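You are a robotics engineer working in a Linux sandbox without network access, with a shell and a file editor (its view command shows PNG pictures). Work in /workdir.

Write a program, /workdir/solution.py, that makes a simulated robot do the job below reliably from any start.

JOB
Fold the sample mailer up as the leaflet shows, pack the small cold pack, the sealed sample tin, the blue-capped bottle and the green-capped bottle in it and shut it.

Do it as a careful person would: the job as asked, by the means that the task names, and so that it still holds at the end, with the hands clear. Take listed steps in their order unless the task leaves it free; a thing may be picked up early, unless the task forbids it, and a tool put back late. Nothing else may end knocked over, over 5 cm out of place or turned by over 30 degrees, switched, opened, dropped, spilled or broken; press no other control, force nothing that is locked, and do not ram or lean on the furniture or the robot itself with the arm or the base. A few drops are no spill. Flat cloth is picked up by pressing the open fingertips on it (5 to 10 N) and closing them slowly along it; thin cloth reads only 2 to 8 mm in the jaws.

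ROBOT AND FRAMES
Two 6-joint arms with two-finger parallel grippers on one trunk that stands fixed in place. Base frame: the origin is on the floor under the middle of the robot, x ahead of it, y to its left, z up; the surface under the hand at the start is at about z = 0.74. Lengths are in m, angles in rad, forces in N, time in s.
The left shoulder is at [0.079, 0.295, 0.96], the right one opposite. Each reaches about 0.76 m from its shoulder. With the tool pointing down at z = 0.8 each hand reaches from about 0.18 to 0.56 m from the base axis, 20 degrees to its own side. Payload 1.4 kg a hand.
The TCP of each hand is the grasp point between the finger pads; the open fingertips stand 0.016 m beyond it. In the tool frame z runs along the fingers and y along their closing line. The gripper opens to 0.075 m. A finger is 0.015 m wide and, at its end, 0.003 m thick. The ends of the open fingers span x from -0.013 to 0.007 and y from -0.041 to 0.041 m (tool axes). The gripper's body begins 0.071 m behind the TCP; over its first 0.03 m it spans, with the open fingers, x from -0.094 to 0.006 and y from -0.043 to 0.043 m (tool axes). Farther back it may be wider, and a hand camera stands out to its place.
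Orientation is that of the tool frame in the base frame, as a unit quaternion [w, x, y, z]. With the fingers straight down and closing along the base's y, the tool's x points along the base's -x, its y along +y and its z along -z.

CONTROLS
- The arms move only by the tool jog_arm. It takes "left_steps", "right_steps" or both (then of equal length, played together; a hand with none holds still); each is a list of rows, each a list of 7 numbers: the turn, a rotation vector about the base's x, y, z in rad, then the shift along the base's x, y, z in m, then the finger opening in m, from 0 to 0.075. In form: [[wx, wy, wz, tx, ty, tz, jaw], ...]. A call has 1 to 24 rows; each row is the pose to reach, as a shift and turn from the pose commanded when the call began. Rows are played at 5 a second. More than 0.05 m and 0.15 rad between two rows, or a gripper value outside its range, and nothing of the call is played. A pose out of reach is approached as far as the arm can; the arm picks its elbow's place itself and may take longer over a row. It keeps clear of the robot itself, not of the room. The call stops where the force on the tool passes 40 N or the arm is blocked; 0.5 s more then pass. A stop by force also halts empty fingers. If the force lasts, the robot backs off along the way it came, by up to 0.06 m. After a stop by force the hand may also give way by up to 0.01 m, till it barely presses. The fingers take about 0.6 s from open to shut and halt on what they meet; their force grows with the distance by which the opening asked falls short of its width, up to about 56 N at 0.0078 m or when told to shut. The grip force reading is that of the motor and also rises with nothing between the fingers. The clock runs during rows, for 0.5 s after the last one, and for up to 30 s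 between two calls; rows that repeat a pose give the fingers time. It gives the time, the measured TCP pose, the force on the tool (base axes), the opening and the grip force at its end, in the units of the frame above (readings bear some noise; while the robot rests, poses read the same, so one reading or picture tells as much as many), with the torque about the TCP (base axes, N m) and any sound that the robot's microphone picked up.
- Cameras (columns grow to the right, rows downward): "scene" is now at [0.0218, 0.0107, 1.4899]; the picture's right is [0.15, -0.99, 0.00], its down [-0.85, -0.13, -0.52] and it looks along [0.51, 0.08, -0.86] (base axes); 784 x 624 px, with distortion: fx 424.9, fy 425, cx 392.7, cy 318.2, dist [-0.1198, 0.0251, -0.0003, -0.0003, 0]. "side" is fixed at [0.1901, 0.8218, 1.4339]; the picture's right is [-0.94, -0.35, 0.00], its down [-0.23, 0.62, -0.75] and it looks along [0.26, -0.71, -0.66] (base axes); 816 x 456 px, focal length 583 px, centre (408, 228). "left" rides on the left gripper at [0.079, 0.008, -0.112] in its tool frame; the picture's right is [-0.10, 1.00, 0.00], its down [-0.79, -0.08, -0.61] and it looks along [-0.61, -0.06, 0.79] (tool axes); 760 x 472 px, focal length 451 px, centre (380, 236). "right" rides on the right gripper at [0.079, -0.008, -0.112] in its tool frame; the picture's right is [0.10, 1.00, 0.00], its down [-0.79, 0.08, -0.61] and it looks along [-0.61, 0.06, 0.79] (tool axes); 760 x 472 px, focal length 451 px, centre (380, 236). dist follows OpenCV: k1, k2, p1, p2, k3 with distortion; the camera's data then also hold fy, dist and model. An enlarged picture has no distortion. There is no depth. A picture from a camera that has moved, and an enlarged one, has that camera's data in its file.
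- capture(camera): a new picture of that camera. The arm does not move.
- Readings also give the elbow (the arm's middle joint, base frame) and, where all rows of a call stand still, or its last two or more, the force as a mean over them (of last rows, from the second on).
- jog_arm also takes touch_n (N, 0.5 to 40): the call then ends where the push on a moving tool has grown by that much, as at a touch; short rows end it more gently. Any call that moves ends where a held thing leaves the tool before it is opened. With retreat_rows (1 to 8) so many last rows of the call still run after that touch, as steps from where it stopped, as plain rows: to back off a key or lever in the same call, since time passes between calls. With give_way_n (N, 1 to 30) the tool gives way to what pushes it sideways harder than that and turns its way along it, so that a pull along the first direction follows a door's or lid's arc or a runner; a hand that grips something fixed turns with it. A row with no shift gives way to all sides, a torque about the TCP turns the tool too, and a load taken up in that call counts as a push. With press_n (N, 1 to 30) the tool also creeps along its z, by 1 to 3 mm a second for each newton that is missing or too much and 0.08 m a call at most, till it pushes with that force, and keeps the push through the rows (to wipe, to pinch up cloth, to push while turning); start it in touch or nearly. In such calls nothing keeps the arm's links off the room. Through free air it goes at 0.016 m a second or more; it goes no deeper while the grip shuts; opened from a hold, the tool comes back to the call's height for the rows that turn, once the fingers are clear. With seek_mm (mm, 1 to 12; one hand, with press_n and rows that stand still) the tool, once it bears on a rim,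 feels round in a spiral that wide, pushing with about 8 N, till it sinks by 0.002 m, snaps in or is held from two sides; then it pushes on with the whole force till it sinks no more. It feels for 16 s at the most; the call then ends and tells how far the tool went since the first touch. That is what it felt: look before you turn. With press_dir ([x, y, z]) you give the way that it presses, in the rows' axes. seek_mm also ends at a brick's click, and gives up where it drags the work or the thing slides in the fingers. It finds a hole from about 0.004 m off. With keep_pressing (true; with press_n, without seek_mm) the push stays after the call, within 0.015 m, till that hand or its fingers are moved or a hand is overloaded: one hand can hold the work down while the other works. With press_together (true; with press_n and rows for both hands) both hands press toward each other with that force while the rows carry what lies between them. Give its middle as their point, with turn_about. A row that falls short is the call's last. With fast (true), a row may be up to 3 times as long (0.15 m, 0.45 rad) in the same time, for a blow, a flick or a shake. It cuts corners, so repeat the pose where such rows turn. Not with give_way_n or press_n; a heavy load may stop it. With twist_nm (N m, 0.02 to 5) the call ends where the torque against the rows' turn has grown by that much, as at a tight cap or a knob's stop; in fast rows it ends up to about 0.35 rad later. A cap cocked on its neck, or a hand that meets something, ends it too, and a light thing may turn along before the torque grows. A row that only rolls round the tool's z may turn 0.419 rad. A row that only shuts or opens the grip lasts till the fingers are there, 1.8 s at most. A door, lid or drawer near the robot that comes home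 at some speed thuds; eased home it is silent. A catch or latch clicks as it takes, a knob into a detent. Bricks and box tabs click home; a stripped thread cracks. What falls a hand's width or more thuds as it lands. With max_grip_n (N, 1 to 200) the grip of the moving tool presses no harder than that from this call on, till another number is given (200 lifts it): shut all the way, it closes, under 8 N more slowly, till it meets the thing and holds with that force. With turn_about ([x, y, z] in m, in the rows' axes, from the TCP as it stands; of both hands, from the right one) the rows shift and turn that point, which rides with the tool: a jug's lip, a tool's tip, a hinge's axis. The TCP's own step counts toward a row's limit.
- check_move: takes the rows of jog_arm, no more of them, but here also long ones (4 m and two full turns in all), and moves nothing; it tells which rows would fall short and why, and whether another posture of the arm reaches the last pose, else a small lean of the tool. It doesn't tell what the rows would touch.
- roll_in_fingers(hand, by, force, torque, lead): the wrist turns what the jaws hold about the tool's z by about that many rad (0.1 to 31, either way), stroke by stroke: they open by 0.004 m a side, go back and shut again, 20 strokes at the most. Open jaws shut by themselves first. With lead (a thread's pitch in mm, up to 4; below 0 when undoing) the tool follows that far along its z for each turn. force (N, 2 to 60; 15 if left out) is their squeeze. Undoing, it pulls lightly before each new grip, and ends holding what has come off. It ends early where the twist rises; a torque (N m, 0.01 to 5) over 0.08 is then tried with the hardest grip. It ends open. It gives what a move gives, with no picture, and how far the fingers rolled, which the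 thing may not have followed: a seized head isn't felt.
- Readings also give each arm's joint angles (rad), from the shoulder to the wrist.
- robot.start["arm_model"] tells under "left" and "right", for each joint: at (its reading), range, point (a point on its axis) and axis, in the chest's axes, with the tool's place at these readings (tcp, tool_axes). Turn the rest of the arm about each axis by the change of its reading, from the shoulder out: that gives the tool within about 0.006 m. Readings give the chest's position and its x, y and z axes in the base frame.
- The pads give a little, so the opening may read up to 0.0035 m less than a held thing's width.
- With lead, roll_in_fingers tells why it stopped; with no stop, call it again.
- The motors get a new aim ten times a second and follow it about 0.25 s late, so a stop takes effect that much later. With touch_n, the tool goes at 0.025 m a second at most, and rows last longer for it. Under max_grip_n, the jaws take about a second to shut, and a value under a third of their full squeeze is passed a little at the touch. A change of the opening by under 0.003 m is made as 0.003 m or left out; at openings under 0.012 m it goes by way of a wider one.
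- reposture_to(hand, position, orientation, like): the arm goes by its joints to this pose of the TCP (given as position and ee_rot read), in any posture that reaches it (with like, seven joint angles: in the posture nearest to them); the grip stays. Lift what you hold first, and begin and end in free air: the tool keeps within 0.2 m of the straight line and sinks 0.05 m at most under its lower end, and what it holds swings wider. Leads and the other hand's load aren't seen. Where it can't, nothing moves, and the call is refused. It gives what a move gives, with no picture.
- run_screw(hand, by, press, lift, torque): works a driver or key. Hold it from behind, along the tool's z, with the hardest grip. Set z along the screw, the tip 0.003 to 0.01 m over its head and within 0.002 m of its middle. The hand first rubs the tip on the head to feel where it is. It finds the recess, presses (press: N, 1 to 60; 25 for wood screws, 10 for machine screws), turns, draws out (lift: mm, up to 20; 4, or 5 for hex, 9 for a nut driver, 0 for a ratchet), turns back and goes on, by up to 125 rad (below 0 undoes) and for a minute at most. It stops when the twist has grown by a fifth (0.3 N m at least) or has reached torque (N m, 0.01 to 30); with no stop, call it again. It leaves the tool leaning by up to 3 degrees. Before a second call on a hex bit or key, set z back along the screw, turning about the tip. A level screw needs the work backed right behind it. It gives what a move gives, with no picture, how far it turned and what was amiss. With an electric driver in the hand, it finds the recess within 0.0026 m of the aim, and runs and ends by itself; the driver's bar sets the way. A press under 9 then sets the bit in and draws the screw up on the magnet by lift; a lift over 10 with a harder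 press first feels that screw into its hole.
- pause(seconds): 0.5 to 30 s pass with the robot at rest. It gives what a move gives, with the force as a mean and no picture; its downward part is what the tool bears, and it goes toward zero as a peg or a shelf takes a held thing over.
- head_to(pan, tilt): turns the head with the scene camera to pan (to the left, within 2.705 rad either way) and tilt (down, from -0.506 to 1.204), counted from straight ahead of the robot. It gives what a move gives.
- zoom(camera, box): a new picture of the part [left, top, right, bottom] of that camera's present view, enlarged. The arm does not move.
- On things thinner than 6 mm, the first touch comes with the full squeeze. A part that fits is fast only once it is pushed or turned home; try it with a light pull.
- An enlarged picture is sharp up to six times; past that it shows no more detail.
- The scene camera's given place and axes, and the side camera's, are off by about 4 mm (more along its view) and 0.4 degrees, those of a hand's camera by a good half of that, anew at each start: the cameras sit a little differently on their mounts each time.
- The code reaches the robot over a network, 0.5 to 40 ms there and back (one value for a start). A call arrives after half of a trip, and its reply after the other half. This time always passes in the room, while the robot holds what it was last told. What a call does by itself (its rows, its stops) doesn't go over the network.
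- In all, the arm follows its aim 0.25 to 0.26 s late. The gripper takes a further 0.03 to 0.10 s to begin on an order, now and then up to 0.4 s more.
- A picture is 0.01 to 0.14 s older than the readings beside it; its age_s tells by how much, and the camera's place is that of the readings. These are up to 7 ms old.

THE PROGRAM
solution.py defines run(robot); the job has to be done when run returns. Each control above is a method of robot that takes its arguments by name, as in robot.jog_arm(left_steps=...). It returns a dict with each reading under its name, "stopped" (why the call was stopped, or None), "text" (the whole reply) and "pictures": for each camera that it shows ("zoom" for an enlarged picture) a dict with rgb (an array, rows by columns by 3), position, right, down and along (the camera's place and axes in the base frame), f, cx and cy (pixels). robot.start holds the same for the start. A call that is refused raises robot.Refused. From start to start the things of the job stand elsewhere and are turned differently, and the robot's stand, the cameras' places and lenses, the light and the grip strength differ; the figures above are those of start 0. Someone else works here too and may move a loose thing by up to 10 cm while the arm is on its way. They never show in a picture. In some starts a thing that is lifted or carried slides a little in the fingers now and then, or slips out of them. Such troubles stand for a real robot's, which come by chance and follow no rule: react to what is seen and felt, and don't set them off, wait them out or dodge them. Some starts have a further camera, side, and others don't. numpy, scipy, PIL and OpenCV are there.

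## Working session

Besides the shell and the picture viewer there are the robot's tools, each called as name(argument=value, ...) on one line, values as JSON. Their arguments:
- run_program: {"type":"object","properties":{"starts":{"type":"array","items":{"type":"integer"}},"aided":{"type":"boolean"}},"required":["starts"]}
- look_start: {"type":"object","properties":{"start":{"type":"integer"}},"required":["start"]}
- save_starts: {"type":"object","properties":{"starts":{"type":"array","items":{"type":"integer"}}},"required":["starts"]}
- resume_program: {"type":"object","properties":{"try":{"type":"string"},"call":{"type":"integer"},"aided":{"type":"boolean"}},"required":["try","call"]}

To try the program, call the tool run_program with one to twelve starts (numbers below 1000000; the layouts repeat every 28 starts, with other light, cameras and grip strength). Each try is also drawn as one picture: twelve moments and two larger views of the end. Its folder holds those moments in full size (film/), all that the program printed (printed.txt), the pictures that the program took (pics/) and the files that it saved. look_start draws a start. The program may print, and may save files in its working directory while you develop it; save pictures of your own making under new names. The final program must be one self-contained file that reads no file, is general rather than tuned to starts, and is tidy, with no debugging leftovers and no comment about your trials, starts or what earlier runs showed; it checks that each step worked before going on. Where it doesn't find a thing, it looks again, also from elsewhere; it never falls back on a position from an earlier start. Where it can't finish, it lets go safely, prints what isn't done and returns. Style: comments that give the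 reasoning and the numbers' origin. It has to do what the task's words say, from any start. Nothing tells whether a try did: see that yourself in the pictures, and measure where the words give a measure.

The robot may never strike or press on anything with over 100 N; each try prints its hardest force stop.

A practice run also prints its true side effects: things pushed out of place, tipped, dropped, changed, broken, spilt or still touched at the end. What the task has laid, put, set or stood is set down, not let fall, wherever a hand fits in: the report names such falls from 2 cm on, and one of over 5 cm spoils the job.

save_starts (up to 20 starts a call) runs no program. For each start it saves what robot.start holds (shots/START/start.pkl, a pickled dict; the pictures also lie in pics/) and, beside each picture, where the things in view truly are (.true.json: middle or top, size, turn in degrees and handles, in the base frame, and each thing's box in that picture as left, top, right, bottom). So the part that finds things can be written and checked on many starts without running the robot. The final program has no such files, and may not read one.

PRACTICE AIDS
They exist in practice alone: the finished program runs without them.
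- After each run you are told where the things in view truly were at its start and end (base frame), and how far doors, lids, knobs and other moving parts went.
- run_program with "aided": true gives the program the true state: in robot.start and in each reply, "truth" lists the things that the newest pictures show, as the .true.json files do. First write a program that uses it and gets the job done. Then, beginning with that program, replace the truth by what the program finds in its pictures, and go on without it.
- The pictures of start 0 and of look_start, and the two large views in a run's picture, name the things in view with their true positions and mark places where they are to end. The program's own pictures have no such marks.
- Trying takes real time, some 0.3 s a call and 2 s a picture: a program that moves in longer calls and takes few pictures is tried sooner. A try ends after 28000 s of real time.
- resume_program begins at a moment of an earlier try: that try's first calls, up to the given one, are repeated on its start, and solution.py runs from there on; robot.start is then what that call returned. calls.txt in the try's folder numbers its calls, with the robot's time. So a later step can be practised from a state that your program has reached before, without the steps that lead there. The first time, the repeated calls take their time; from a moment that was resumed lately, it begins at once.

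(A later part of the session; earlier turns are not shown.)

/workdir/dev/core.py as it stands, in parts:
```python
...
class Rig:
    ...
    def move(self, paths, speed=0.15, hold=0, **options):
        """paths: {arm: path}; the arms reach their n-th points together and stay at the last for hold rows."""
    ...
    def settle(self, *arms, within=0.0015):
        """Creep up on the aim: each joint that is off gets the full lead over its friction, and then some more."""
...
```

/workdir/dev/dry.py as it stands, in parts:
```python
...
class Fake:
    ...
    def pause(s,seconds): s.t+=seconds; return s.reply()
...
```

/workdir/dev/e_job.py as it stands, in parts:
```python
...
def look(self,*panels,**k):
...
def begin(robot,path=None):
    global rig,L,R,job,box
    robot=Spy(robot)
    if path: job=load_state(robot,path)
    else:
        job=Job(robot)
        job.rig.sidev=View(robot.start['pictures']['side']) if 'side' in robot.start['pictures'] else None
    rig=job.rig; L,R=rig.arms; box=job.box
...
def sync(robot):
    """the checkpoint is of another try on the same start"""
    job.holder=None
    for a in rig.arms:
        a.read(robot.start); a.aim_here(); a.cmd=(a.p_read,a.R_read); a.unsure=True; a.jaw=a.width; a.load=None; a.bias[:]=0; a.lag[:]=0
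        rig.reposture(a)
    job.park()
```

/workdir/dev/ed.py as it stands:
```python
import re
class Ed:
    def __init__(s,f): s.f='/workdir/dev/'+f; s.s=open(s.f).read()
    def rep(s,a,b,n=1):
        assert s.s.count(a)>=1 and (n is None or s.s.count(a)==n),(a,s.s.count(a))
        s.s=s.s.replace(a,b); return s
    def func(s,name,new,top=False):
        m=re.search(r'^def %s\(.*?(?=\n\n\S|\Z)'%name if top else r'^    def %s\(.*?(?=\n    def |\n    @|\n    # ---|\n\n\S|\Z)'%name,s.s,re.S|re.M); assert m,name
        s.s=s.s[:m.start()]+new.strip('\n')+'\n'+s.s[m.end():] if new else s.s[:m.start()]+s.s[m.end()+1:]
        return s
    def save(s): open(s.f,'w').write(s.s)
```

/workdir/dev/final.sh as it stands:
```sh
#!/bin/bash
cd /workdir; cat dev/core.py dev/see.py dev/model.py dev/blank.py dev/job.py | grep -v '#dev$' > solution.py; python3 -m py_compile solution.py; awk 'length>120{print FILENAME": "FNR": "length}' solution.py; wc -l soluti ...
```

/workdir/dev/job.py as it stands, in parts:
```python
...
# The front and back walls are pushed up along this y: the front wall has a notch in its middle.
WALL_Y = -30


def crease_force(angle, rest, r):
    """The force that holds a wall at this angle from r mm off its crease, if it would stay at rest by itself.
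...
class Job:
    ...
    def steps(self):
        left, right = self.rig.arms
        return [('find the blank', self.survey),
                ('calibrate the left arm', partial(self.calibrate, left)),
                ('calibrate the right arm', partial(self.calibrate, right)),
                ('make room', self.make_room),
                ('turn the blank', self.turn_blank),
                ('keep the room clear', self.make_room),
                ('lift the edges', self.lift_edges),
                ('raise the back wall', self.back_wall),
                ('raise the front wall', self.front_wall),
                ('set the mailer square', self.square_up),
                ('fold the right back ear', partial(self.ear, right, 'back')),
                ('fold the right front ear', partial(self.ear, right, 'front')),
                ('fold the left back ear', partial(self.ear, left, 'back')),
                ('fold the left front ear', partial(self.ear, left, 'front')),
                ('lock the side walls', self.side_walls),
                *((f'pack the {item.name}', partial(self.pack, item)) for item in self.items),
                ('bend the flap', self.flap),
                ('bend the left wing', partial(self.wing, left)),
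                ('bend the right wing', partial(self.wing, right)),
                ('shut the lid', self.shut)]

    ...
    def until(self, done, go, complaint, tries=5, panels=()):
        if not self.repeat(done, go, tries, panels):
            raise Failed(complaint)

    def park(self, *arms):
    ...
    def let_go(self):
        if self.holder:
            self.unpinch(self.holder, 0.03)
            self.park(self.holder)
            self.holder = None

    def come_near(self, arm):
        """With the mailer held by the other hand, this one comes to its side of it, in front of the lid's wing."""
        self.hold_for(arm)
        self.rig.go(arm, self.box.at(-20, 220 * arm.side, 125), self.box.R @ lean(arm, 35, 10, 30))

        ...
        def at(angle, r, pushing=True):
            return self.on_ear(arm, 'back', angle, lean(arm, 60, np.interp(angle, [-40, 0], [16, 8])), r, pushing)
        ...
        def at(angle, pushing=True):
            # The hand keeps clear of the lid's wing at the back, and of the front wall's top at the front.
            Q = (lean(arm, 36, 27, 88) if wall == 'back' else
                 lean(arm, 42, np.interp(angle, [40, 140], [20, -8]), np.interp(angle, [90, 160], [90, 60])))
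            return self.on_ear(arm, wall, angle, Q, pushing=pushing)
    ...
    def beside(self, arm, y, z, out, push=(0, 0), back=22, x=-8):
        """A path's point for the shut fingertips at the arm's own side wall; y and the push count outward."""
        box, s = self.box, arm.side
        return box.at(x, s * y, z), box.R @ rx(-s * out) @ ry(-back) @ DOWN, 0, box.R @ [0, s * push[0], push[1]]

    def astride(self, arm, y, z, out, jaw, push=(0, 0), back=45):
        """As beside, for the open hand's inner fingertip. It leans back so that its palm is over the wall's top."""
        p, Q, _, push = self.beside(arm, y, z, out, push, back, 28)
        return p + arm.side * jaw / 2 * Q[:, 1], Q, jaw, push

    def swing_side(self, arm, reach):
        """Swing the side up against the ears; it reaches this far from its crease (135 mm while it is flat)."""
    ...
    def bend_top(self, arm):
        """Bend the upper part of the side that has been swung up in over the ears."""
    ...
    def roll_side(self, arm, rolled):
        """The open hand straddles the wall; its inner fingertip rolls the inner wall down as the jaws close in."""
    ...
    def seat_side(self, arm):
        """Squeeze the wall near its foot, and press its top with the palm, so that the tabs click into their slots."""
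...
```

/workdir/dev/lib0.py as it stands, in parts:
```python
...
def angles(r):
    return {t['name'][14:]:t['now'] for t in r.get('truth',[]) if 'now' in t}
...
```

```bash
cd /workdir; cp dev/job.py dev/old/job_094.py; python3 - <<'E'
import sys; sys.path.insert(0,'dev')
from ed import Ed
e=Ed('job.py')
e.func('side_wall','''
    def fold_side(self, arm, outer, fold):
        """Roll a side in, from whatever angles its outer wall and, together, its two upper creases stand at."""
        rolled = fold > 85
        if rolled and outer < 40:
            # Held upright for a while, the outer wall comes to stay at about 50 degrees.
            self.swing_side(arm, 65)
            self.rig.pause(10)
            self.rig.go(arm, *self.beside(arm, 185, 40, 55), speed=0.05)
        elif fold < 35 or outer < 35:
            self.swing_side(arm, 135)
            self.bend_top(arm)
        self.box.angles.update({arm.name + part: angle for part, angle in LOCKED.items()})
        self.roll_side(arm, rolled)

    def side_wall(self, arm):
        rig, box, clicks, seated = self.rig, self.box, self.rig.clicks, False
        outer, top, inner = panels = [arm.name + part for part in LOCKED]

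        def locked():
            return box.angles[outer] > 83 and rig.clicks > clicks

        def go():
            nonlocal seated
            self.come_near(arm)
            if locked():
                # A stop has come between the click and the press: the hand only goes astride the wall again.
                rig.go(arm, *self.astride(arm, 130, 102, 30, 0.045), hold=3)
                rig.go(arm, *self.astride(arm, 77, 95, 0, 0.045))
                rig.settle(arm)
                rig.move({arm: [self.astride(arm, 78, 22, 0, 0.042), self.astride(arm, 86, 21, 0, 0.024)]}, speed=0.05)
            else:
                self.fold_side(arm, box.angles[outer], box.angles[top] + box.angles[inner])
            self.seat_side(arm)
            seated = True
            self.park(arm)
        # A leaning back wall holds its ear up under the wall's top, and the tabs can't reach their slots.
        self.until(lambda: box.angles['back wall'] > 85, partial(self.straighten, arm), 'the back wall does not stand')
        self.until(lambda: locked() and seated, go, f'the {arm.name} side wall does not lock', panels=panels)
        box.angles.update(zip(panels, LOCKED.values()))
''')
e.rep('''WALL_Y = -30
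''','''WALL_Y = -30
# The angles of a side's three creases once it is locked.
LOCKED = {' outer wall': 90, ' wall top': 87, ' inner wall': 93}
''')
e.save()
E
grep -n "def stages" -A28 dev/lib0.py dev/x*.py dev/e_job.py 2>/dev/null | head -80; cat dev/build.sh; ls runs/094_start701/state*; grep -n "RETREAT\|CHECKPOINT\|STOP" runs/094_start701/log.txt | head -40
```

```text
dev/e_job.py:47:def stages(first=None,last=None):
dev/e_job.py-48-    S=dict(zip('survey cal_left cal_right make_room turn_blank keep_room lift_edges back_wall front_wall square_up rb_ear rf_ear lb_ear lf_ear side_walls pack0 pack1 pack2 pack3 flap left_wing right_wing shut'.split(),(f for _,f in job.steps()),strict=True)); names=list(S)
dev/e_job.py-49-    for n in names[names.index(first) if first else 0:names.index(last)+1 if last else None]:
dev/e_job.py-50-        print('==',n); S[n](); save_state(job,n)
dev/e_job.py-51-import builtins, traceback
dev/e_job.py-52-def print(*a,**k):
dev/e_job.py-53-    if DRY: return builtins.print(*a,**k)
dev/e_job.py-54-    with open('log.txt','a') as f: builtins.print(*a,**k,file=f)
dev/e_job.py-55-def guard(f):
dev/e_job.py-56-    def run(robot):
dev/e_job.py-57-        try: f(robot); msg='DONE'
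dev/e_job.py-58-        except Failed as e: msg=f'FAILED {e}'
dev/e_job.py-59-        except Exception: msg=traceback.format_exc()[-600:]
dev/e_job.py-60-        print(msg); builtins.print(msg)
dev/e_job.py-61-    return run
dev/e_job.py-62-def sync(robot):
dev/e_job.py-63-    """the checkpoint is of another try on the same start"""
dev/e_job.py-64-    job.holder=None
dev/e_job.py-65-    for a in rig.arms:
dev/e_job.py-66-        a.read(robot.start); a.aim_here(); a.cmd=(a.p_read,a.R_read); a.unsure=True; a.jaw=a.width; a.load=None; a.bias[:]=0; a.lag[:]=0
dev/e_job.py-67-        rig.reposture(a)
dev/e_job.py-68-    job.park()
#!/bin/bash
cd /workdir; cat dev/core.py dev/see.py dev/model.py dev/blank.py dev/job.py dev/dbg.py dev/e_job.py "$@" > solution.py; python3 -m py_compile solution.py
runs/094_start701/state_back_wall.pkl
runs/094_start701/state_cal_left.pkl
runs/094_start701/state_cal_right.pkl
runs/094_start701/state_flap.pkl
runs/094_start701/state_front_wall.pkl
runs/094_start701/state_keep_room.pkl
runs/094_start701/state_lb_ear.pkl
runs/094_start701/state_left_wing.pkl
runs/094_start701/state_lf_ear.pkl
runs/094_start701/state_lift_edges.pkl
runs/094_start701/state_make_room.pkl
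runs/094_start701/state_pack0.pkl
runs/094_start701/state_pack1.pkl
runs/094_start701/state_pack2.pkl
runs/094_start701/state_pack3.pkl
runs/094_start701/state_rb_ear.pkl
runs/094_start701/state_rf_ear.pkl
runs/094_start701/state_right_wing.pkl
runs/094_start701/state_shut.pkl
runs/094_start701/state_side_walls.pkl
runs/094_start701/state_square_up.pkl
runs/094_start701/state_survey.pkl
runs/094_start701/state_turn_blank.pkl
5:CHECKPOINT survey time 3.6
15:CHECKPOINT cal_left time 37.9
25:CHECKPOINT cal_right time 69.7
74:CHECKPOINT make_room time 150.8
80:RETREAT
86:CHECKPOINT turn_blank time 223.6
96:CHECKPOINT keep_room time 223.6
108:CHECKPOINT lift_edges time 350.7
117:CHECKPOINT back_wall time 423.7
125:CHECKPOINT front_wall time 488.2
128:CHECKPOINT square_up time 508.6
134:CHECKPOINT rb_ear time 570.9
138:CHECKPOINT rf_ear time 612.7
144:CHECKPOINT lb_ear time 681.2
148:CHECKPOINT lf_ear time 722.9
162:RETREAT
164:CHECKPOINT side_walls time 881.8
180:CHECKPOINT pack0 time 924.5
198:CHECKPOINT pack1 time 965.9
218:CHECKPOINT pack2 time 1011.5
240:CHECKPOINT pack3 time 1054.7
244:CHECKPOINT flap time 1090.3
248:CHECKPOINT left_wing time 1129.8
253:CHECKPOINT right_wing time 1184.9
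262:CHECKPOINT shut time 1265.0
```

```bash
cd /workdir; sed -n 1,46p dev/e_job.py; cat > dev/e_sq.py <<'E'
PEEK=True
@guard
def run(robot):
    begin(robot,'/workdir/runs/094_start701/state_side_walls.pkl'); sync(robot); job.look()
    near=job.come_near
    def cn(arm):
        rig.clicks+=1; near(arm)
    job.come_near=cn
    job.side_wall(rig.right); job.side_wall(rig.left); job.let_go(); job.look()
E
dev/build.sh dev/e_sq.py
```

```text
PEEK=True
DRY=os.getcwd()=='/tmp/dry'
def mine(n): return n[14:].replace('lid wing','wing').replace('tuck ','')
class Spy:
    """keeps the newest truth"""
    def __init__(s,r): s.r=r; s.last=r.start; s.n=0
    def __getattr__(s,k):
        v=getattr(s.r,k)
        if k in('start','Refused') or not callable(v): return v
        def f(**a):
            s.last=v(**a); s.n+=1; return s.last
        return f
def _peek(self,p=None,half=130,cam='side',update=False,tag=''):
    if not PEEK: return
    rig=self.rig; v=getattr(rig,'sidev',None)
    if v is None or cam=='scene': cam,v,half='scene',self.head,half*0.65
    r=zoom_at(rig.robot,cam,v,self.box.at(0,0,30) if p is None else p,half)
    print('   truth',tag,tr(r))
Job.peek=_peek
_look=Job.look
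def look(self,*panels,**k):
    box=self.box; panels=list(dict.fromkeys(box.loose+list(panels))); before=(box.origin.copy(),box.yaw,dict(box.angles))
    if DRY and self.edge is not None:
        self.nlook=getattr(self,'nlook',0)+1
        if hasattr(self,'planned'): box.origin,box.yaw=self.planned; box.origin=np.r_[box.origin[:2],TABLE]; del self.planned
        self.share=1
        for p in panels: box.angles[p]+=10*(0<=box.angles[p]<20 and p in('flap','front wall'))
        return None
    pic=_look(self,*panels,**k); r=self.rig.robot.last
    T={mine(t['name']):t['now'] for t in r.get('truth',[]) if 'now' in t}; m=[t for t in r.get('truth',[]) if t['name']=='sample mailer']
    err=f"err {((box.origin[:2]-m[0]['centre'][:2])*1000).round().astype(int)} {(box.yaw-m[0]['yaw']-90+180)%360-180:.1f}" if m else ''
    print(f"LOOK t{self.rig.reply['time']:.0f}",box.origin[:2].round(3),round(box.yaw,1),f'q{self.share:.2f}',err,' '.join(f"{short('sample mailer '+p)}={box.angles[p]:.0f}/{T.get(p,float('nan')):.0f}" for p in panels),'|',' '.join(f"{short('sample mailer '+p)}={v:.0f}" for p,v in sorted(T.items()) if p not in panels and abs(v-box.angles[p])>3))
    self.nlook=getattr(self,'nlook',0)+1
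    pickle.dump(dict(pic=r['pictures']['zoom'],shift=self.head_shift,turn=self.head_turn,backdrop=self.backdrop.astype(np.int8),before=before,after=(box.origin,box.yaw,dict(box.angles)),panels=panels,truth=r.get('truth'),q=[a.q for a in self.rig.arms]),open(f'look_{self.nlook:02d}.pkl','wb'))
    return pic
Job.look=look
def tip(a): return box.local(a.pose()[0]).round(1)
def begin(robot,path=None):
    global rig,L,R,job,box
    robot=Spy(robot)
    if path: job=load_state(robot,path)
    else:
        job=Job(robot)
        job.rig.sidev=View(robot.start['pictures']['side']) if 'side' in robot.start['pictures'] else None
    rig=job.rig; L,R=rig.arms; box=job.box
```

resume_program(try="094_start701", call=450, aided=true)

```text
start 701: the program ran to its end; ended at 963 s after 47 calls; force stops 2, the hardest at 40 N; side effects: none; picture: runs/095_start701/film.png
truly, at the start (base frame, m): sample mailer middle [0.455, -0.02, 0.741], turned -78.0 degrees; small cold pack middle [0.636, -0.244, 0.749], turned -15.0 degrees; sample mailer inside top [0.459, -0.019, 0.743], turned -78.0 degrees; sealed sample tin middle [0.388, -0.308, 0.751], turned 74.0 degrees; blue-capped bottle middle [0.596, 0.249, 0.753], turned -27.0 degrees; green-capped bottle middle [0.435, 0.284, 0.753], turned 93.0 degrees; sample mailer left front ear middle [0.346, 0.084, 0.741], turned to -0.0 degrees (shut 90.0, open 0.0); sample mailer right front ear middle [0.397, -0.158, 0.741], turned to -0.0 degrees (shut 90.0, open 0.0); sample mailer front wall middle [0.37, -0.037, 0.741], turned to 0.0 degrees (shut 90.0, open 0.0); sample mailer left wall top middle [0.419, 0.149, 0.741], turned to 0.0 degrees (shut 90.0, open 0.0); sample mailer left outer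 wall middle [0.427, 0.113, 0.741], turned to -0.0 degrees (shut 90.0, open 0.0); sample mailer left inner wall middle [0.412, 0.183, 0.741], turned to 0.0 degrees (shut 90.0, open 0.0); sample mailer right outer wall middle [0.483, -0.153, 0.741], turned to -0.0 degrees (shut 90.0, open 0.0); sample mailer right wall top middle [0.49, -0.188, 0.741], turned to 0.0 degrees (shut 90.0, open 0.0); sample mailer left back ear middle [0.512, 0.119, 0.741], turned to 0.0 degrees (shut 90.0, open 0.0); sample mailer right inner wall middle [0.498, -0.222, 0.741], turned to 0.0 degrees (shut 90.0, open 0.0)
truly, at the end (base frame, m): sample mailer middle [0.437, 0.002, 0.741], turned -90.0 degrees; small cold pack middle [0.636, -0.244, 0.749], turned -15.0 degrees; sample mailer inside top [0.441, 0.002, 0.743], turned -90.0 degrees; sealed sample tin middle [0.384, -0.418, 0.751], turned 54.0 degrees; blue-capped bottle middle [0.621, 0.266, 0.753], turned -4.0 degrees; green-capped bottle middle [0.594, 0.343, 0.753], turned -175.0 degrees; sample mailer right lid wing middle [0.509, -0.115, 0.856], turned to -0.8 degrees (shut 90.0, open 0.0); sample mailer right wall top middle [0.436, -0.098, 0.806], turned to 90.9 degrees (shut 90.0, open 0.0); sample mailer left lid wing middle [0.51, 0.117, 0.856], turned to 0.0 degrees (shut 90.0, open 0.0); sample mailer left wall top middle [0.438, 0.102, 0.806], turned to 90.5 degrees (shut 90.0, open 0.0); sample mailer right front ear middle [0.406, -0.098, 0.773], turned to 89.5 degrees (shut 90.0, open 0.0); sample mailer left front ear middle [0.407, 0.102, 0.773], turned to 89.5 degrees (shut 90.0, open 0.0); sample mailer right outer wall middle [0.436, -0.102, 0.774], turned to 89.6 degrees (shut 90.0, open 0.0); sample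 mailer left outer wall middle [0.438, 0.105, 0.774], turned to 89.6 degrees (shut 90.0, open 0.0); sample mailer right inner wall middle [0.436, -0.095, 0.774], turned to 88.5 degrees (shut 90.0, open 0.0)
truly, parts that move: sample mailer left front ear turns from 90 (shut) to 0 (open) degrees: -0 at the start, -65.8 to 146.4 on the way, 89.5 at the end; sample mailer right front ear turns from 90 (shut) to 0 (open) degrees: -0 at the start, -65.8 to 144.2 on the way, 89.5 at the end; sample mailer front wall turns from 90 (shut) to 0 (open) degrees: 0 at the start, 0 to 157.3 on the way, 89 at the end; sample mailer left wall top turns from 90 (shut) to 0 (open) degrees: 0 at the start, -0.2 to 99.1 on the way, 90.5 at the end; sample mailer left outer wall turns from 90 (shut) to 0 (open) degrees: -0 at the start, -0.6 to 90.4 on the way, 89.6 at the end; sample mailer left inner wall turns from 90 (shut) to 0 (open) degrees: 0 at the start, -0.2 to 107.7 on the way, 89 at the end; sample mailer right outer wall turns from 90 (shut) to 0 (open) degrees: -0 at the start, -0 to 90.4 on the way, 89.6 at the end; sample mailer right wall top turns from 90 (shut) to 0 (open) degrees: 0 at the start, 0 to 99.6 on the way, 90.9 at the end
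DONE
```

```bash
cd /workdir; cat runs/095_start701/log.txt; ls runs/095_start701/pics; md5sum solution.py
```

```text
LOOK t884 [ 0.433 -0.002] -0.0 q0.99 err [-4 -4] -0.0 F=27/nan lid=-21/nan | LWT=90 RIW=99 RWT=81
LOOK t893 [ 0.434 -0.003] -0.1 q0.99 err [-4 -5] -0.1 F=27/nan lid=-21/-19 | FW=89 LIW=89 LWT=90
  squeezed [  26.4308 -100.3827   18.0898] 0.0084
   truth  [0.438, 0.002, 0.741] y0.0 t0 FW=88 LFE=90 LIW=89 LOW=90 LWT=90 RBE=90 RFE=90 RIW=88 ROW=90 RWT=91
LOOK t916 [ 0.433 -0.002] -0.1 q0.99 err [-5 -4] -0.1 F=27/nan lid=-20/-19 ROW=89/nan RWT=87/nan RIW=93/nan | FW=89 LIW=89 LWT=90
LOOK t931 [ 0.433 -0.002] -0.6 q0.98 err [-4 -4] -0.6 F=26/nan lid=-20/-19 | FW=89 RIW=88 RWT=91
  squeezed [ 28.9194 101.4611  21.2739] 0.0086
   truth  [0.437, 0.002, 0.741] y0.0 t0 FW=89 LBE=90 LFE=90 LIW=89 LOW=90 LWT=90 RFE=90 RIW=88 ROW=90 RWT=91
LOOK t956 [ 0.433 -0.003] -0.5 q1.00 err [-4 -5] -0.5 F=26/nan lid=-20/-19 LOW=89/nan LWT=87/nan LIW=93/nan | FW=89 RIW=88 RWT=91
LOOK t963 [ 0.433 -0.003] -0.5 q0.99 err [-4 -5] -0.5 F=26/nan lid=-20/nan | LWT=90 RIW=88 RWT=91
DONE
502_zoom.json
502_zoom.png
506_zoom.json
506_zoom.png
512_zoom.json
512_zoom.png
522_zoom.json
522_zoom.png
525_zoom.json
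525_zoom.png
533_zoom.json
533_zoom.png
544_zoom.json
544_zoom.png
547_zoom.json
547_zoom.png
550_zoom.json
550_zoom.png
222613b41ff82b97b4acbcf6f60fe8ef  solution.py
```

```bash
cd /workdir; dev/final.sh; grep -n "#dev\|print(\|peek\|truth\|pickle\|open(" solution.py; python3 -m pyflakes solution.py 2>/dev/null; cp solution.py dev/old/final_1030.py; md5sum solution.py; sed -n 1,60p solution.py; tail -45 solution.py
```

```text
2114 solution.py
2112:            print(f'Stopped, because {reason}. Not done: ' + '; '.join(name for name, _ in steps[k:]) + '.')
2114:    print('The mailer is folded, packed and shut.')
a3a3842af825ca193b5a04f4a5750647  solution.py
"""Fold a roll-end mailer from its flat blank, pack four things in it and shut it.

1. The head finds the blank. Each hand camera looks at it from several sides, which calibrates that arm.
2. Things that lie in the way are set aside, and the blank is turned across the table, so that one hand can hold
   it down while the other folds toward it.
3. The leaflet's steps follow: front and back walls, ears, side walls; then the packing; then flap, wings and lid.

Card springs back, so each crease is bent well past its angle and held there for a while. After each go the hands
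move out of the view, a model of the mailer is fitted to a new picture, and the step is repeated if it fell short.

Units: poses are in m in the base frame. Points of the mailer are in mm in its own frame (origin in the middle of
its floor, x toward the lid, y to the left, z up). Angles of panels and leans of the hands are in degrees.
"""
import itertools
import re
from contextlib import suppress
from functools import partial

import cv2
import numpy as np
from scipy.spatial import cKDTree
from scipy.spatial.transform import Rotation

TABLE = 0.74                        # height of the table's top
BOARD = 0.003                       # thickness of the card
SIDE = {'left': 1, 'right': -1}     # the sign of y on each arm's side
UP = np.array([0.0, 0.0, 1.0])
DOWN = np.diag([-1.0, 1.0, -1.0])   # the tool's axes with the fingers straight down, closing along y


class Failed(Exception):
    """A step that can't be done."""


class Stopped(Failed):
    """A go at a step that ended early; another go may succeed."""


# ---------------------------------------------------------------------------------------------------------- geometry

def rot(w):
    return cv2.Rodrigues(np.asarray(w, float))[0]


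def rotvec(R):
    return Rotation.from_matrix(R).as_rotvec()


def rx(degrees):
    return rot([np.radians(degrees), 0, 0])


def ry(degrees):
    return rot([0, np.radians(degrees), 0])


def rz(degrees):
    return rot([0, 0, np.radians(degrees)])


                 speed=0.08)

    def press_lid(self, arm, force):
        """Held down for a while, the lid's crease loses most of its spring, and the flap's friction keeps it shut."""
        rig = self.rig
        rig.move({arm: [self.on_lid(arm, 89, 4), self.on_lid(arm, 89, force)]}, speed=0.05, hold=2)
        rig.pause(25)
        self.let_up(arm, 0.06 * UP)

    def shut(self):
        rig, box, arm = self.rig, self.box, self.rig.right

        def done():
            # From the head, a lid that is over a third of the way down lies within the mailer's outline;
            # from then on the print on it tells its angle.
            picture = self.picture(np.concatenate(box.solids()))
            box.angles['lid'] = box.printed_angle(picture) or min(box.angles['lid'], 35)
            return box.angles['lid'] > 86

        def go():
            # Only a flap that is inside the front wall keeps the lid down farther than 65 degrees.
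            if box.angles['lid'] < 65:
                self.tuck(arm)
                self.press_lid(arm, 9)
            else:
                p, Q, jaw, _ = self.on_lid(arm, box.angles['lid'], 0)
                rig.move({arm: [(p + 0.06 * UP, Q, jaw), (p + 0.012 * UP,)]})
                self.press_lid(arm, 18)
            self.park()
            box.angles.update({'lid': 90, 'flap': 89})
        self.until(lambda: not self.holder, self.let_go, 'the front wall is not let go')
        self.until(done, go, 'the lid does not stay shut')


def run(robot):
    job = Job(robot)
    steps = job.steps()
    for k, (_, step) in enumerate(steps):
        try:
            step()
        except Failed as reason:
            job.retreat()
            print(f'Stopped, because {reason}. Not done: ' + '; '.join(name for name, _ in steps[k:]) + '.')
            return
    print('The mailer is folded, packed and shut.')
```

run_program(starts=[712,713,714,715,716,717,718,719,720,721,722,723])

```text
start 712: the program ran to its end; ended at 1315 s after 735 calls; force stops 0; side effects: none; picture: runs/096_start712/film.png
truly, at the start (base frame, m): sample mailer middle [0.338, 0.014, 0.742], turned -93.0 degrees; small cold pack middle [0.366, -0.478, 0.749], turned 7.0 degrees; sample mailer inside top [0.342, 0.014, 0.743], turned -93.0 degrees; sealed sample tin middle [0.403, -0.196, 0.751], turned -104.0 degrees; blue-capped bottle middle [0.513, 0.269, 0.753], turned -22.0 degrees; green-capped bottle middle [0.329, 0.329, 0.753], turned -68.0 degrees; sample mailer left wall top middle [0.345, 0.186, 0.742], turned to 0.0 degrees (shut 90.0, open 0.0); sample mailer left inner wall middle [0.347, 0.221, 0.742], turned to 0.0 degrees (shut 90.0, open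 0.0); sample mailer right wall top middle [0.33, -0.158, 0.742], turned to -0.0 degrees (shut 90.0, open 0.0); sample mailer left outer wall middle [0.344, 0.15, 0.742], turned to -0.0 degrees (shut 90.0, open 0.0); sample mailer right inner wall middle [0.328, -0.193, 0.742], turned to 0.0 degrees (shut 90.0, open 0.0); sample mailer right outer wall middle [0.332, -0.122, 0.742], turned to 0.0 degrees (shut 90.0, open 0.0); sample mailer right back ear middle [0.417, -0.114, 0.741], turned to 0.0 degrees (shut 90.0, open 0.0); sample mailer left back ear middle [0.428, 0.134, 0.741], turned to 0.0 degrees (shut 90.0, open 0.0); sample mailer left front ear middle [0.258, 0.141, 0.742], turned to 0.0 degrees (shut 90.0, open 0.0); sample mailer right front ear middle [0.247, -0.106, 0.742], turned to 0.0 degrees (shut 90.0, open 0.0)
truly, at the end (base frame, m): sample mailer middle [0.431, -0.018, 0.741], turned -90.0 degrees; small cold pack middle [0.437, -0.046, 0.752], turned -5.0 degrees; sample mailer inside top [0.435, -0.018, 0.743], turned -90.0 degrees; sealed sample tin middle [0.447, 0.004, 0.754], turned -120.0 degrees; blue-capped bottle middle [0.436, -0.085, 0.756], turned -5.0 degrees; green-capped bottle middle [0.432, 0.048, 0.756], turned 0.0 degrees; sample mailer right wall top middle [0.432, -0.119, 0.807], turned to 89.9 degrees (shut 90.0, open 0.0); sample mailer right front ear middle [0.401, -0.119, 0.773], turned to 89.5 degrees (shut 90.0, open 0.0); sample mailer right outer wall middle [0.432, -0.122, 0.774], turned to 89.6 degrees (shut 90.0, open 0.0); sample mailer right inner wall middle [0.432, -0.115, 0.775], turned to 89.4 degrees (shut 90.0, open 0.0); sample mailer right lid wing middle [0.433, -0.111, 0.78], turned to 89.2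 degrees (shut 90.0, open 0.0); sample mailer right back ear middle [0.461, -0.118, 0.772], turned to 89.5 degrees (shut 90.0, open 0.0); sample mailer left wall top middle [0.431, 0.082, 0.807], turned to 89.7 degrees (shut 90.0, open 0.0)
truly, parts that move: sample mailer left wall top turns from 90 (shut) to 0 (open) degrees: 0 at the start, -0.1 to 99.6 on the way, 89.7 at the end; sample mailer left inner wall turns from 90 (shut) to 0 (open) degrees: 0 at the start, 0 to 107.3 on the way, 89.6 at the end; sample mailer right wall top turns from 90 (shut) to 0 (open) degrees: -0 at the start, -0 to 98.3 on the way, 89.9 at the end; sample mailer left outer wall turns from 90 (shut) to 0 (open) degrees: -0 at the start, -0 to 90.4 on the way, 89.6 at the end; sample mailer right inner wall turns from 90 (shut) to 0 (open) degrees: 0 at the start, 0 to 105.6 on the way, 89.4 at the end; sample mailer right outer wall turns from 90 (shut) to 0 (open) degrees: 0 at the start, -3.4 to 90.4 on the way, 89.6 at the end; sample mailer right back ear turns from 90 (shut) to 0 (open) degrees: 0 at the start, -70.6 to 144 on the way, 89.5 at the end; sample mailer left back ear turns from 90 (shut) to 0 (open) degrees: 0 at the start, -70.6 to 147.5 on the way, 89.5 at the end
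The mailer is folded, packed and shut.

start 713: the program ran to its end; ended at 1213 s after 667 calls; force stops 0; side effects: none; picture: runs/096_start713/film.png
truly, at the start (base frame, m): sample mailer middle [0.316, -0.072, 0.741], turned -43.0 degrees; small cold pack middle [0.347, -0.351, 0.749], turned 126.0 degrees; sample mailer inside top [0.319, -0.069, 0.743], turned -43.0 degrees; sealed sample tin middle [0.453, -0.367, 0.751], turned 7.0 degrees; blue-capped bottle middle [0.252, 0.169, 0.753], turned -158.0 degrees; green-capped bottle middle [0.285, 0.329, 0.753], turned -34.0 degrees; sample mailer right front ear middle [0.348, -0.219, 0.741], turned to -0.0 degrees (shut 90.0, open 0.0); sample mailer left back ear middle [0.284, 0.075, 0.741], turned to 0.0 degrees (shut 90.0, open 0.0); sample mailer left outer wall middle [0.217, 0.021, 0.741], turned to -0.0 degrees (shut 90.0, open 0.0); sample mailer left wall top middle [0.191, 0.046, 0.741], turned to -0.0 degrees (shut 90.0, open 0.0); sample mailer right outer wall middle [0.416, -0.165, 0.741], turned to -0.0 degrees (shut 90.0, open 0.0); sample mailer right wall top middle [0.442, -0.189, 0.741], turned to 0.0 degrees (shut 90.0, open 0.0); sample mailer left inner wall middle [0.165, 0.07, 0.741], turned to -0.0 degrees (shut 90.0, open 0.0); sample mailer front wall middle [0.257, -0.135, 0.741], turned to 0.0 degrees (shut 90.0, open 0.0); sample mailer left lid wing middle [0.349, 0.132, 0.741], turned to 0.0 degrees (shut 90.0, open 0.0); sample mailer back wall middle [0.376, -0.009, 0.741], turned to -0.0 degrees (shut 90.0, open 0.0)
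truly, at the end (base frame, m): sample mailer middle [0.422, -0.008, 0.741], turned -88.0 degrees; small cold pack middle [0.43, -0.033, 0.752], turned -178.0 degrees; sample mailer inside top [0.426, -0.008, 0.743], turned -88.0 degrees; sealed sample tin middle [0.425, 0.019, 0.754], turned 17.0 degrees; blue-capped bottle middle [0.429, -0.075, 0.756], turned -179.0 degrees; green-capped bottle middle [0.424, 0.059, 0.756], turned 0.0 degrees; sample mailer right wall top middle [0.425, -0.109, 0.807], turned to 90.1 degrees (shut 90.0, open 0.0); sample mailer right front ear middle [0.395, -0.11, 0.773], turned to 89.5 degrees (shut 90.0, open 0.0); sample mailer right outer wall middle [0.425, -0.112, 0.774], turned to 89.6 degrees (shut 90.0, open 0.0); sample mailer left wall top middle [0.418, 0.092, 0.807], turned to 90.0 degrees (shut 90.0, open 0.0); sample mailer right inner wall middle [0.425, -0.105, 0.775], turned to 89.3 degrees (shut 90.0, open 0.0); sample mailer right lid wing middle [0.426, -0.101, 0.78], turned to 89.4 degrees (shut 90.0, open 0.0); sample mailer left front ear middle [0.387, 0.09, 0.773], turned to 89.5 degrees (shut 90.0, open 0.0); sample mailer left outer wall middle [0.418, 0.095, 0.774], turned to 89.6 degrees (shut 90.0, open 0.0); sample mailer right back ear middle [0.455, -0.107, 0.772], turned to 89.5 degrees (shut 90.0, open 0.0)
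truly, parts that move: sample mailer right front ear turns from 90 (shut) to 0 (open) degrees: -0 at the start, -75.3 to 146.6 on the way, 89.5 at the end; sample mailer left back ear turns from 90 (shut) to 0 (open) degrees: 0 at the start, -73.8 to 147.3 on the way, 89.5 at the end; sample mailer left outer wall turns from 90 (shut) to 0 (open) degrees: -0 at the start, -0 to 90.4 on the way, 89.6 at the end; sample mailer left wall top turns from 90 (shut) to 0 (open) degrees: -0 at the start, -0.1 to 99.5 on the way, 90 at the end; sample mailer right outer wall turns from 90 (shut) to 0 (open) degrees: -0 at the start, -0 to 90.4 on the way, 89.6 at the end; sample mailer right wall top turns from 90 (shut) to 0 (open) degrees: 0 at the start, -0.1 to 99.5 on the way, 90.1 at the end; sample mailer left inner wall turns from 90 (shut) to 0 (open) degrees: -0 at the start, -0 to 111 on the way, 89.3 at the end; sample mailer front wall turns from 90 (shut) to 0 (open) degrees: 0 at the start, 0 to 160.2 on the way, 89.4 at the end
The mailer is folded, packed and shut.

start 714: the program ran to its end; ended at 1266 s after 684 calls; force stops 0; side effects: none; picture: runs/096_start714/film.png
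truly, at the start (base frame, m): sample mailer middle [0.439, -0.015, 0.741], turned -75.0 degrees; small cold pack middle [0.535, -0.364, 0.749], turned 71.0 degrees; sample mailer inside top [0.443, -0.014, 0.743], turned -75.0 degrees; sealed sample tin middle [0.311, -0.276, 0.751], turned -124.0 degrees; blue-capped bottle middle [0.64, 0.221, 0.753], turned 99.0 degrees; green-capped bottle middle [0.689, 0.292, 0.753], turned 5.0 degrees; sample mailer right front ear middle [0.389, -0.156, 0.741], turned to -0.0 degrees (shut 90.0, open 0.0); sample mailer front wall middle [0.356, -0.037, 0.741], turned to 0.0 degrees (shut 90.0, open 0.0); sample mailer right outer wall middle [0.474, -0.146, 0.741], turned to -0.0 degrees (shut 90.0, open 0.0); sample mailer right wall top middle [0.483, -0.181, 0.741], turned to 0.0 degrees (shut 90.0, open 0.0); sample mailer right inner wall middle [0.493, -0.215, 0.741], turned to 0.0 degrees (shut 90.0, open 0.0); sample mailer left front ear middle [0.325, 0.083, 0.741], turned to -0.0 degrees (shut 90.0, open 0.0); sample mailer right back ear middle [0.553, -0.112, 0.741], turned to 0.0 degrees (shut 90.0, open 0.0); sample mailer back wall middle [0.523, 0.008, 0.741], turned to -0.0 degrees (shut 90.0, open 0.0); sample mailer left outer wall middle [0.404, 0.117, 0.741], turned to -0.0 degrees (shut 90.0, open 0.0); sample mailer left inner wall middle [0.386, 0.185, 0.741], turned to 0.0 degrees (shut 90.0, open 0.0)
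truly, at the end (base frame, m): sample mailer middle [0.426, -0.004, 0.741], turned -88.0 degrees; small cold pack middle [0.436, -0.033, 0.752], turned 2.0 degrees; sample mailer inside top [0.43, -0.004, 0.743], turned -88.0 degrees; sealed sample tin middle [0.438, 0.018, 0.754], turned -133.0 degrees; blue-capped bottle middle [0.44, -0.072, 0.756], turned -178.0 degrees; green-capped bottle middle [0.434, 0.064, 0.756], turned 2.0 degrees; sample mailer right wall top middle [0.429, -0.104, 0.807], turned to 90.2 degrees (shut 90.0, open 0.0); sample mailer right front ear middle [0.399, -0.105, 0.773], turned to 89.5 degrees (shut 90.0, open 0.0); sample mailer left wall top middle [0.422, 0.096, 0.807], turned to 89.8 degrees (shut 90.0, open 0.0); sample mailer right outer wall middle [0.429, -0.108, 0.774], turned to 89.6 degrees (shut 90.0, open 0.0); sample mailer left front ear middle [0.392, 0.095, 0.773], turned to 89.5 degrees (shut 90.0, open 0.0); sample mailer right inner wall middle [0.429, -0.101, 0.775], turned to 89.2 degrees (shut 90.0, open 0.0); sample mailer left outer wall middle [0.422, 0.099, 0.774], turned to 89.6 degrees (shut 90.0, open 0.0); sample mailer right lid wing middle [0.43, -0.096, 0.78], turned to 89.3 degrees (shut 90.0, open 0.0)
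truly, parts that move: sample mailer right front ear turns from 90 (shut) to 0 (open) degrees: -0 at the start, -74.2 to 144.7 on the way, 89.5 at the end; sample mailer front wall turns from 90 (shut) to 0 (open) degrees: 0 at the start, 0 to 159.9 on the way, 89.3 at the end; sample mailer right outer wall turns from 90 (shut) to 0 (open) degrees: -0 at the start, -0 to 90.4 on the way, 89.6 at the end; sample mailer right wall top turns from 90 (shut) to 0 (open) degrees: 0 at the start, 0 to 99.4 on the way, 90.2 at the end; sample mailer right inner wall turns from 90 (shut) to 0 (open) degrees: 0 at the start, -0.1 to 107.3 on the way, 89.2 at the end; sample mailer left front ear turns from 90 (shut) to 0 (open) degrees: -0 at the start, -74.2 to 145.9 on the way, 89.5 at the end; sample mailer right back ear turns from 90 (shut) to 0 (open) degrees: 0 at the start, -74.2 to 144.9 on the way, 89.5 at the end; sample mailer back wall turns from 90 (shut) to 0 (open) degrees: -0 at the start, -0.2 to 159.9 on the way, 91 at the end
The mailer is folded, packed and shut.

start 715: the program ran to its end; ended at 1208 s after 673 calls; force stops 0; side effects: none; picture: runs/096_start715/film.png
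truly, at the start (base frame, m): sample mailer middle [0.437, 0.048, 0.741], turned -109.0 degrees; small cold pack middle [0.55, -0.334, 0.749], turned 143.0 degrees; sample mailer inside top [0.441, 0.047, 0.743], turned -109.0 degrees; sealed sample tin middle [0.392, -0.266, 0.751], turned -170.0 degrees; blue-capped bottle middle [0.364, 0.338, 0.753], turned 157.0 degrees; green-capped bottle middle [0.553, 0.348, 0.753], turned 91.0 degrees; sample mailer right inner wall middle [0.37, -0.147, 0.741], turned to 0.0 degrees (shut 90.0, open 0.0); sample mailer front wall middle [0.355, 0.076, 0.741], turned to 0.0 degrees (shut 90.0, open 0.0); sample mailer right wall top middle [0.381, -0.114, 0.741], turned to 0.0 degrees (shut 90.0, open 0.0); sample mailer right front ear middle [0.316, -0.041, 0.741], turned to -0.0 degrees (shut 90.0, open 0.0); sample mailer right outer wall middle [0.393, -0.08, 0.741], turned to -0.0 degrees (shut 90.0, open 0.0); sample mailer left front ear middle [0.396, 0.193, 0.741], turned to -0.0 degrees (shut 90.0, open 0.0); sample mailer right back ear middle [0.477, -0.096, 0.741], turned to 0.0 degrees (shut 90.0, open 0.0); sample mailer left outer wall middle [0.481, 0.177, 0.741], turned to -0.0 degrees (shut 90.0, open 0.0); sample mailer left wall top middle [0.493, 0.211, 0.741], turned to 0.0 degrees (shut 90.0, open 0.0); sample mailer left inner wall middle [0.504, 0.244, 0.741], turned to 0.0 degrees (shut 90.0, open 0.0)
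truly, at the end (base frame, m): sample mailer middle [0.439, -0.001, 0.741], turned -88.0 degrees; sample mailer inside top [0.443, -0.001, 0.743], turned -88.0 degrees; sealed sample tin middle [0.447, 0.025, 0.754], turned -177.0 degrees; blue-capped bottle middle [0.457, -0.069, 0.756], turned -178.0 degrees; green-capped bottle middle [0.442, 0.07, 0.756], turned 2.0 degrees; sample mailer right wall top middle [0.443, -0.101, 0.807], turned to 90.0 degrees (shut 90.0, open 0.0); sample mailer left wall top middle [0.436, 0.099, 0.807], turned to 90.0 degrees (shut 90.0, open 0.0); sample mailer right front ear middle [0.413, -0.102, 0.773], turned to 89.5 degrees (shut 90.0, open 0.0); sample mailer right outer wall middle [0.443, -0.105, 0.774], turned to 89.6 degrees (shut 90.0, open 0.0); sample mailer left front ear middle [0.405, 0.098, 0.773], turned to 89.5 degrees (shut 90.0, open 0.0); sample mailer left outer wall middle [0.436, 0.102, 0.774], turned to 89.6 degrees (shut 90.0, open 0.0); sample mailer right inner wall middle [0.443, -0.097, 0.775], turned to 89.4 degrees (shut 90.0, open 0.0); sample mailer right lid wing middle [0.444, -0.093, 0.78], turned to 89.7 degrees (shut 90.0, open 0.0)
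truly, parts that move: sample mailer right inner wall turns from 90 (shut) to 0 (open) degrees: 0 at the start, -0.1 to 107.5 on the way, 89.4 at the end; sample mailer front wall turns from 90 (shut) to 0 (open) degrees: 0 at the start, 0 to 159.7 on the way, 89.3 at the end; sample mailer right wall top turns from 90 (shut) to 0 (open) degrees: 0 at the start, 0 to 99.6 on the way, 90 at the end; sample mailer right front ear turns from 90 (shut) to 0 (open) degrees: -0 at the start, -73.7 to 147.1 on the way, 89.5 at the end; sample mailer right outer wall turns from 90 (shut) to 0 (open) degrees: -0 at the start, -0 to 90.4 on the way, 89.6 at the end; sample mailer left front ear turns from 90 (shut) to 0 (open) degrees: -0 at the start, -73.7 to 146.6 on the way, 89.5 at the end; sample mailer right back ear turns from 90 (shut) to 0 (open) degrees: 0 at the start, -74 to 148.9 on the way, 89.5 at the end; sample mailer left outer wall turns from 90 (shut) to 0 (open) degrees: -0 at the start, -0.4 to 90.4 on the way, 89.6 at the end
The mailer is folded, packed and shut.

start 716: the program ran to its end; ended at 1215 s after 669 calls; force stops 0; side effects: none; picture: runs/096_start716/film.png
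truly, at the start (base frame, m): sample mailer middle [0.448, -0.006, 0.741], turned -112.0 degrees; small cold pack middle [0.667, -0.375, 0.749], turned 35.0 degrees; sample mailer inside top [0.451, -0.007, 0.743], turned -112.0 degrees; sealed sample tin middle [0.642, -0.284, 0.751], turned -94.0 degrees; blue-capped bottle middle [0.532, 0.327, 0.753], turned -35.0 degrees; green-capped bottle middle [0.392, 0.312, 0.753], turned -126.0 degrees; sample mailer left front ear middle [0.415, 0.141, 0.741], turned to -0.0 degrees (shut 90.0, open 0.0); sample mailer front wall middle [0.368, 0.027, 0.741], turned to 0.0 degrees (shut 90.0, open 0.0); sample mailer left outer wall middle [0.499, 0.12, 0.741], turned to -0.0 degrees (shut 90.0, open 0.0); sample mailer left wall top middle [0.512, 0.153, 0.741], turned to 0.0 degrees (shut 90.0, open 0.0); sample mailer left inner wall middle [0.526, 0.186, 0.741], turned to 0.0 degrees (shut 90.0, open 0.0); sample mailer right front ear middle [0.322, -0.089, 0.741], turned to -0.0 degrees (shut 90.0, open 0.0); sample mailer left back ear middle [0.573, 0.077, 0.741], turned to 0.0 degrees (shut 90.0, open 0.0); sample mailer back wall middle [0.528, -0.038, 0.741], turned to -0.0 degrees (shut 90.0, open 0.0); sample mailer right outer wall middle [0.396, -0.132, 0.741], turned to -0.0 degrees (shut 90.0, open 0.0); sample mailer right wall top middle [0.383, -0.165, 0.741], turned to 0.0 degrees (shut 90.0, open 0.0)
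truly, at the end (base frame, m): sample mailer middle [0.434, 0.006, 0.741], turned -90.0 degrees; small cold pack middle [0.44, -0.023, 0.752], turned -1.0 degrees; sample mailer inside top [0.438, 0.006, 0.743], turned -90.0 degrees; sealed sample tin middle [0.443, 0.027, 0.754], turned -98.0 degrees; blue-capped bottle middle [0.441, -0.062, 0.756], turned -1.0 degrees; green-capped bottle middle [0.446, 0.074, 0.756], turned -179.0 degrees; sample mailer left wall top middle [0.434, 0.106, 0.807], turned to 89.4 degrees (shut 90.0, open 0.0); sample mailer right wall top middle [0.434, -0.094, 0.807], turned to 89.4 degrees (shut 90.0, open 0.0); sample mailer left front ear middle [0.404, 0.106, 0.773], turned to 89.5 degrees (shut 90.0, open 0.0); sample mailer right front ear middle [0.404, -0.094, 0.773], turned to 89.5 degrees (shut 90.0, open 0.0); sample mailer left outer wall middle [0.434, 0.11, 0.774], turned to 89.6 degrees (shut 90.0, open 0.0); sample mailer right outer wall middle [0.434, -0.098, 0.774], turned to 89.6 degrees (shut 90.0, open 0.0); sample mailer left inner wall middle [0.434, 0.102, 0.775], turned to 89.9 degrees (shut 90.0, open 0.0)
truly, parts that move: sample mailer left front ear turns from 90 (shut) to 0 (open) degrees: -0 at the start, -71.4 to 143.8 on the way, 89.5 at the end; sample mailer front wall turns from 90 (shut) to 0 (open) degrees: 0 at the start, 0 to 159 on the way, 89.3 at the end; sample mailer left outer wall turns from 90 (shut) to 0 (open) degrees: -0 at the start, -0.5 to 90.4 on the way, 89.6 at the end; sample mailer left wall top turns from 90 (shut) to 0 (open) degrees: 0 at the start, 0 to 99.6 on the way, 89.4 at the end; sample mailer left inner wall turns from 90 (shut) to 0 (open) degrees: 0 at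 the start, 0 to 106.5 on the way, 89.9 at the end; sample mailer right front ear turns from 90 (shut) to 0 (open) degrees: -0 at the start, -71.4 to 144 on the way, 89.5 at the end; sample mailer left back ear turns from 90 (shut) to 0 (open) degrees: 0 at the start, -71.1 to 150.3 on the way, 89.5 at the end; sample mailer back wall turns from 90 (shut) to 0 (open) degrees: -0 at the start, -0.1 to 158.9 on the way, 91 at the end
The mailer is folded, packed and shut.

start 717: the program ran to its end; ended at 1250 s after 683 calls; force stops 0; side effects: none; picture: runs/096_start717/film.png
truly, at the start (base frame, m): sample mailer middle [0.46, 0.09, 0.741], turned -13.0 degrees; small cold pack middle [0.402, -0.228, 0.749], turned -70.0 degrees; sample mailer inside top [0.461, 0.094, 0.743], turned -13.0 degrees; sealed sample tin middle [0.41, -0.117, 0.751], turned 4.0 degrees; blue-capped bottle middle [0.369, 0.455, 0.753], turned 134.0 degrees; green-capped bottle middle [0.366, 0.369, 0.753], turned 30.0 degrees; sample mailer left lid wing middle [0.385, 0.283, 0.741], turned to 0.0 degrees (shut 90.0, open 0.0); sample mailer left back ear middle [0.358, 0.2, 0.741], turned to 0.0 degrees (shut 90.0, open 0.0); sample mailer lid middle [0.498, 0.257, 0.741], turned to -0.0 degrees (shut 90.0, open 0.0); sample mailer left wall top middle [0.293, 0.128, 0.741], turned to -0.0 degrees (shut 90.0, open 0.0); sample mailer left outer wall middle [0.328, 0.12, 0.741], turned to -0.0 degrees (shut 90.0, open 0.0); sample mailer left inner wall middle [0.258, 0.136, 0.741], turned to 0.0 degrees (shut 90.0, open 0.0); sample mailer back wall middle [0.479, 0.174, 0.741], turned to -0.0 degrees (shut 90.0, open 0.0); sample mailer tuck flap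 middle [0.516, 0.336, 0.741], turned to -0.0 degrees (shut 90.0, open 0.0); sample mailer left front ear middle [0.321, 0.034, 0.741], turned to -0.0 degrees (shut 90.0, open 0.0); sample mailer front wall middle [0.441, 0.006, 0.741], turned to 0.0 degrees (shut 90.0, open 0.0)
truly, at the end (base frame, m): sample mailer middle [0.435, 0.001, 0.741], turned -88.0 degrees; small cold pack middle [0.444, -0.022, 0.752], turned 0.0 degrees; sample mailer inside top [0.439, 0.001, 0.743], turned -88.0 degrees; sealed sample tin middle [0.442, 0.028, 0.754], turned -13.0 degrees; blue-capped bottle middle [0.446, -0.063, 0.756], turned 179.0 degrees; green-capped bottle middle [0.437, 0.074, 0.756], turned 3.0 degrees; sample mailer left wall top middle [0.431, 0.101, 0.806], turned to 90.4 degrees (shut 90.0, open 0.0); sample mailer right wall top middle [0.439, -0.099, 0.807], turned to 89.5 degrees (shut 90.0, open 0.0); sample mailer left front ear middle [0.401, 0.1, 0.773], turned to 89.5 degrees (shut 90.0, open 0.0); sample mailer right front ear middle [0.408, -0.1, 0.773], turned to 89.5 degrees (shut 90.0, open 0.0); sample mailer left outer wall middle [0.431, 0.105, 0.774], turned to 89.6 degrees (shut 90.0, open 0.0); sample mailer right outer wall middle [0.439, -0.102, 0.774], turned to 89.6 degrees (shut 90.0, open 0.0)
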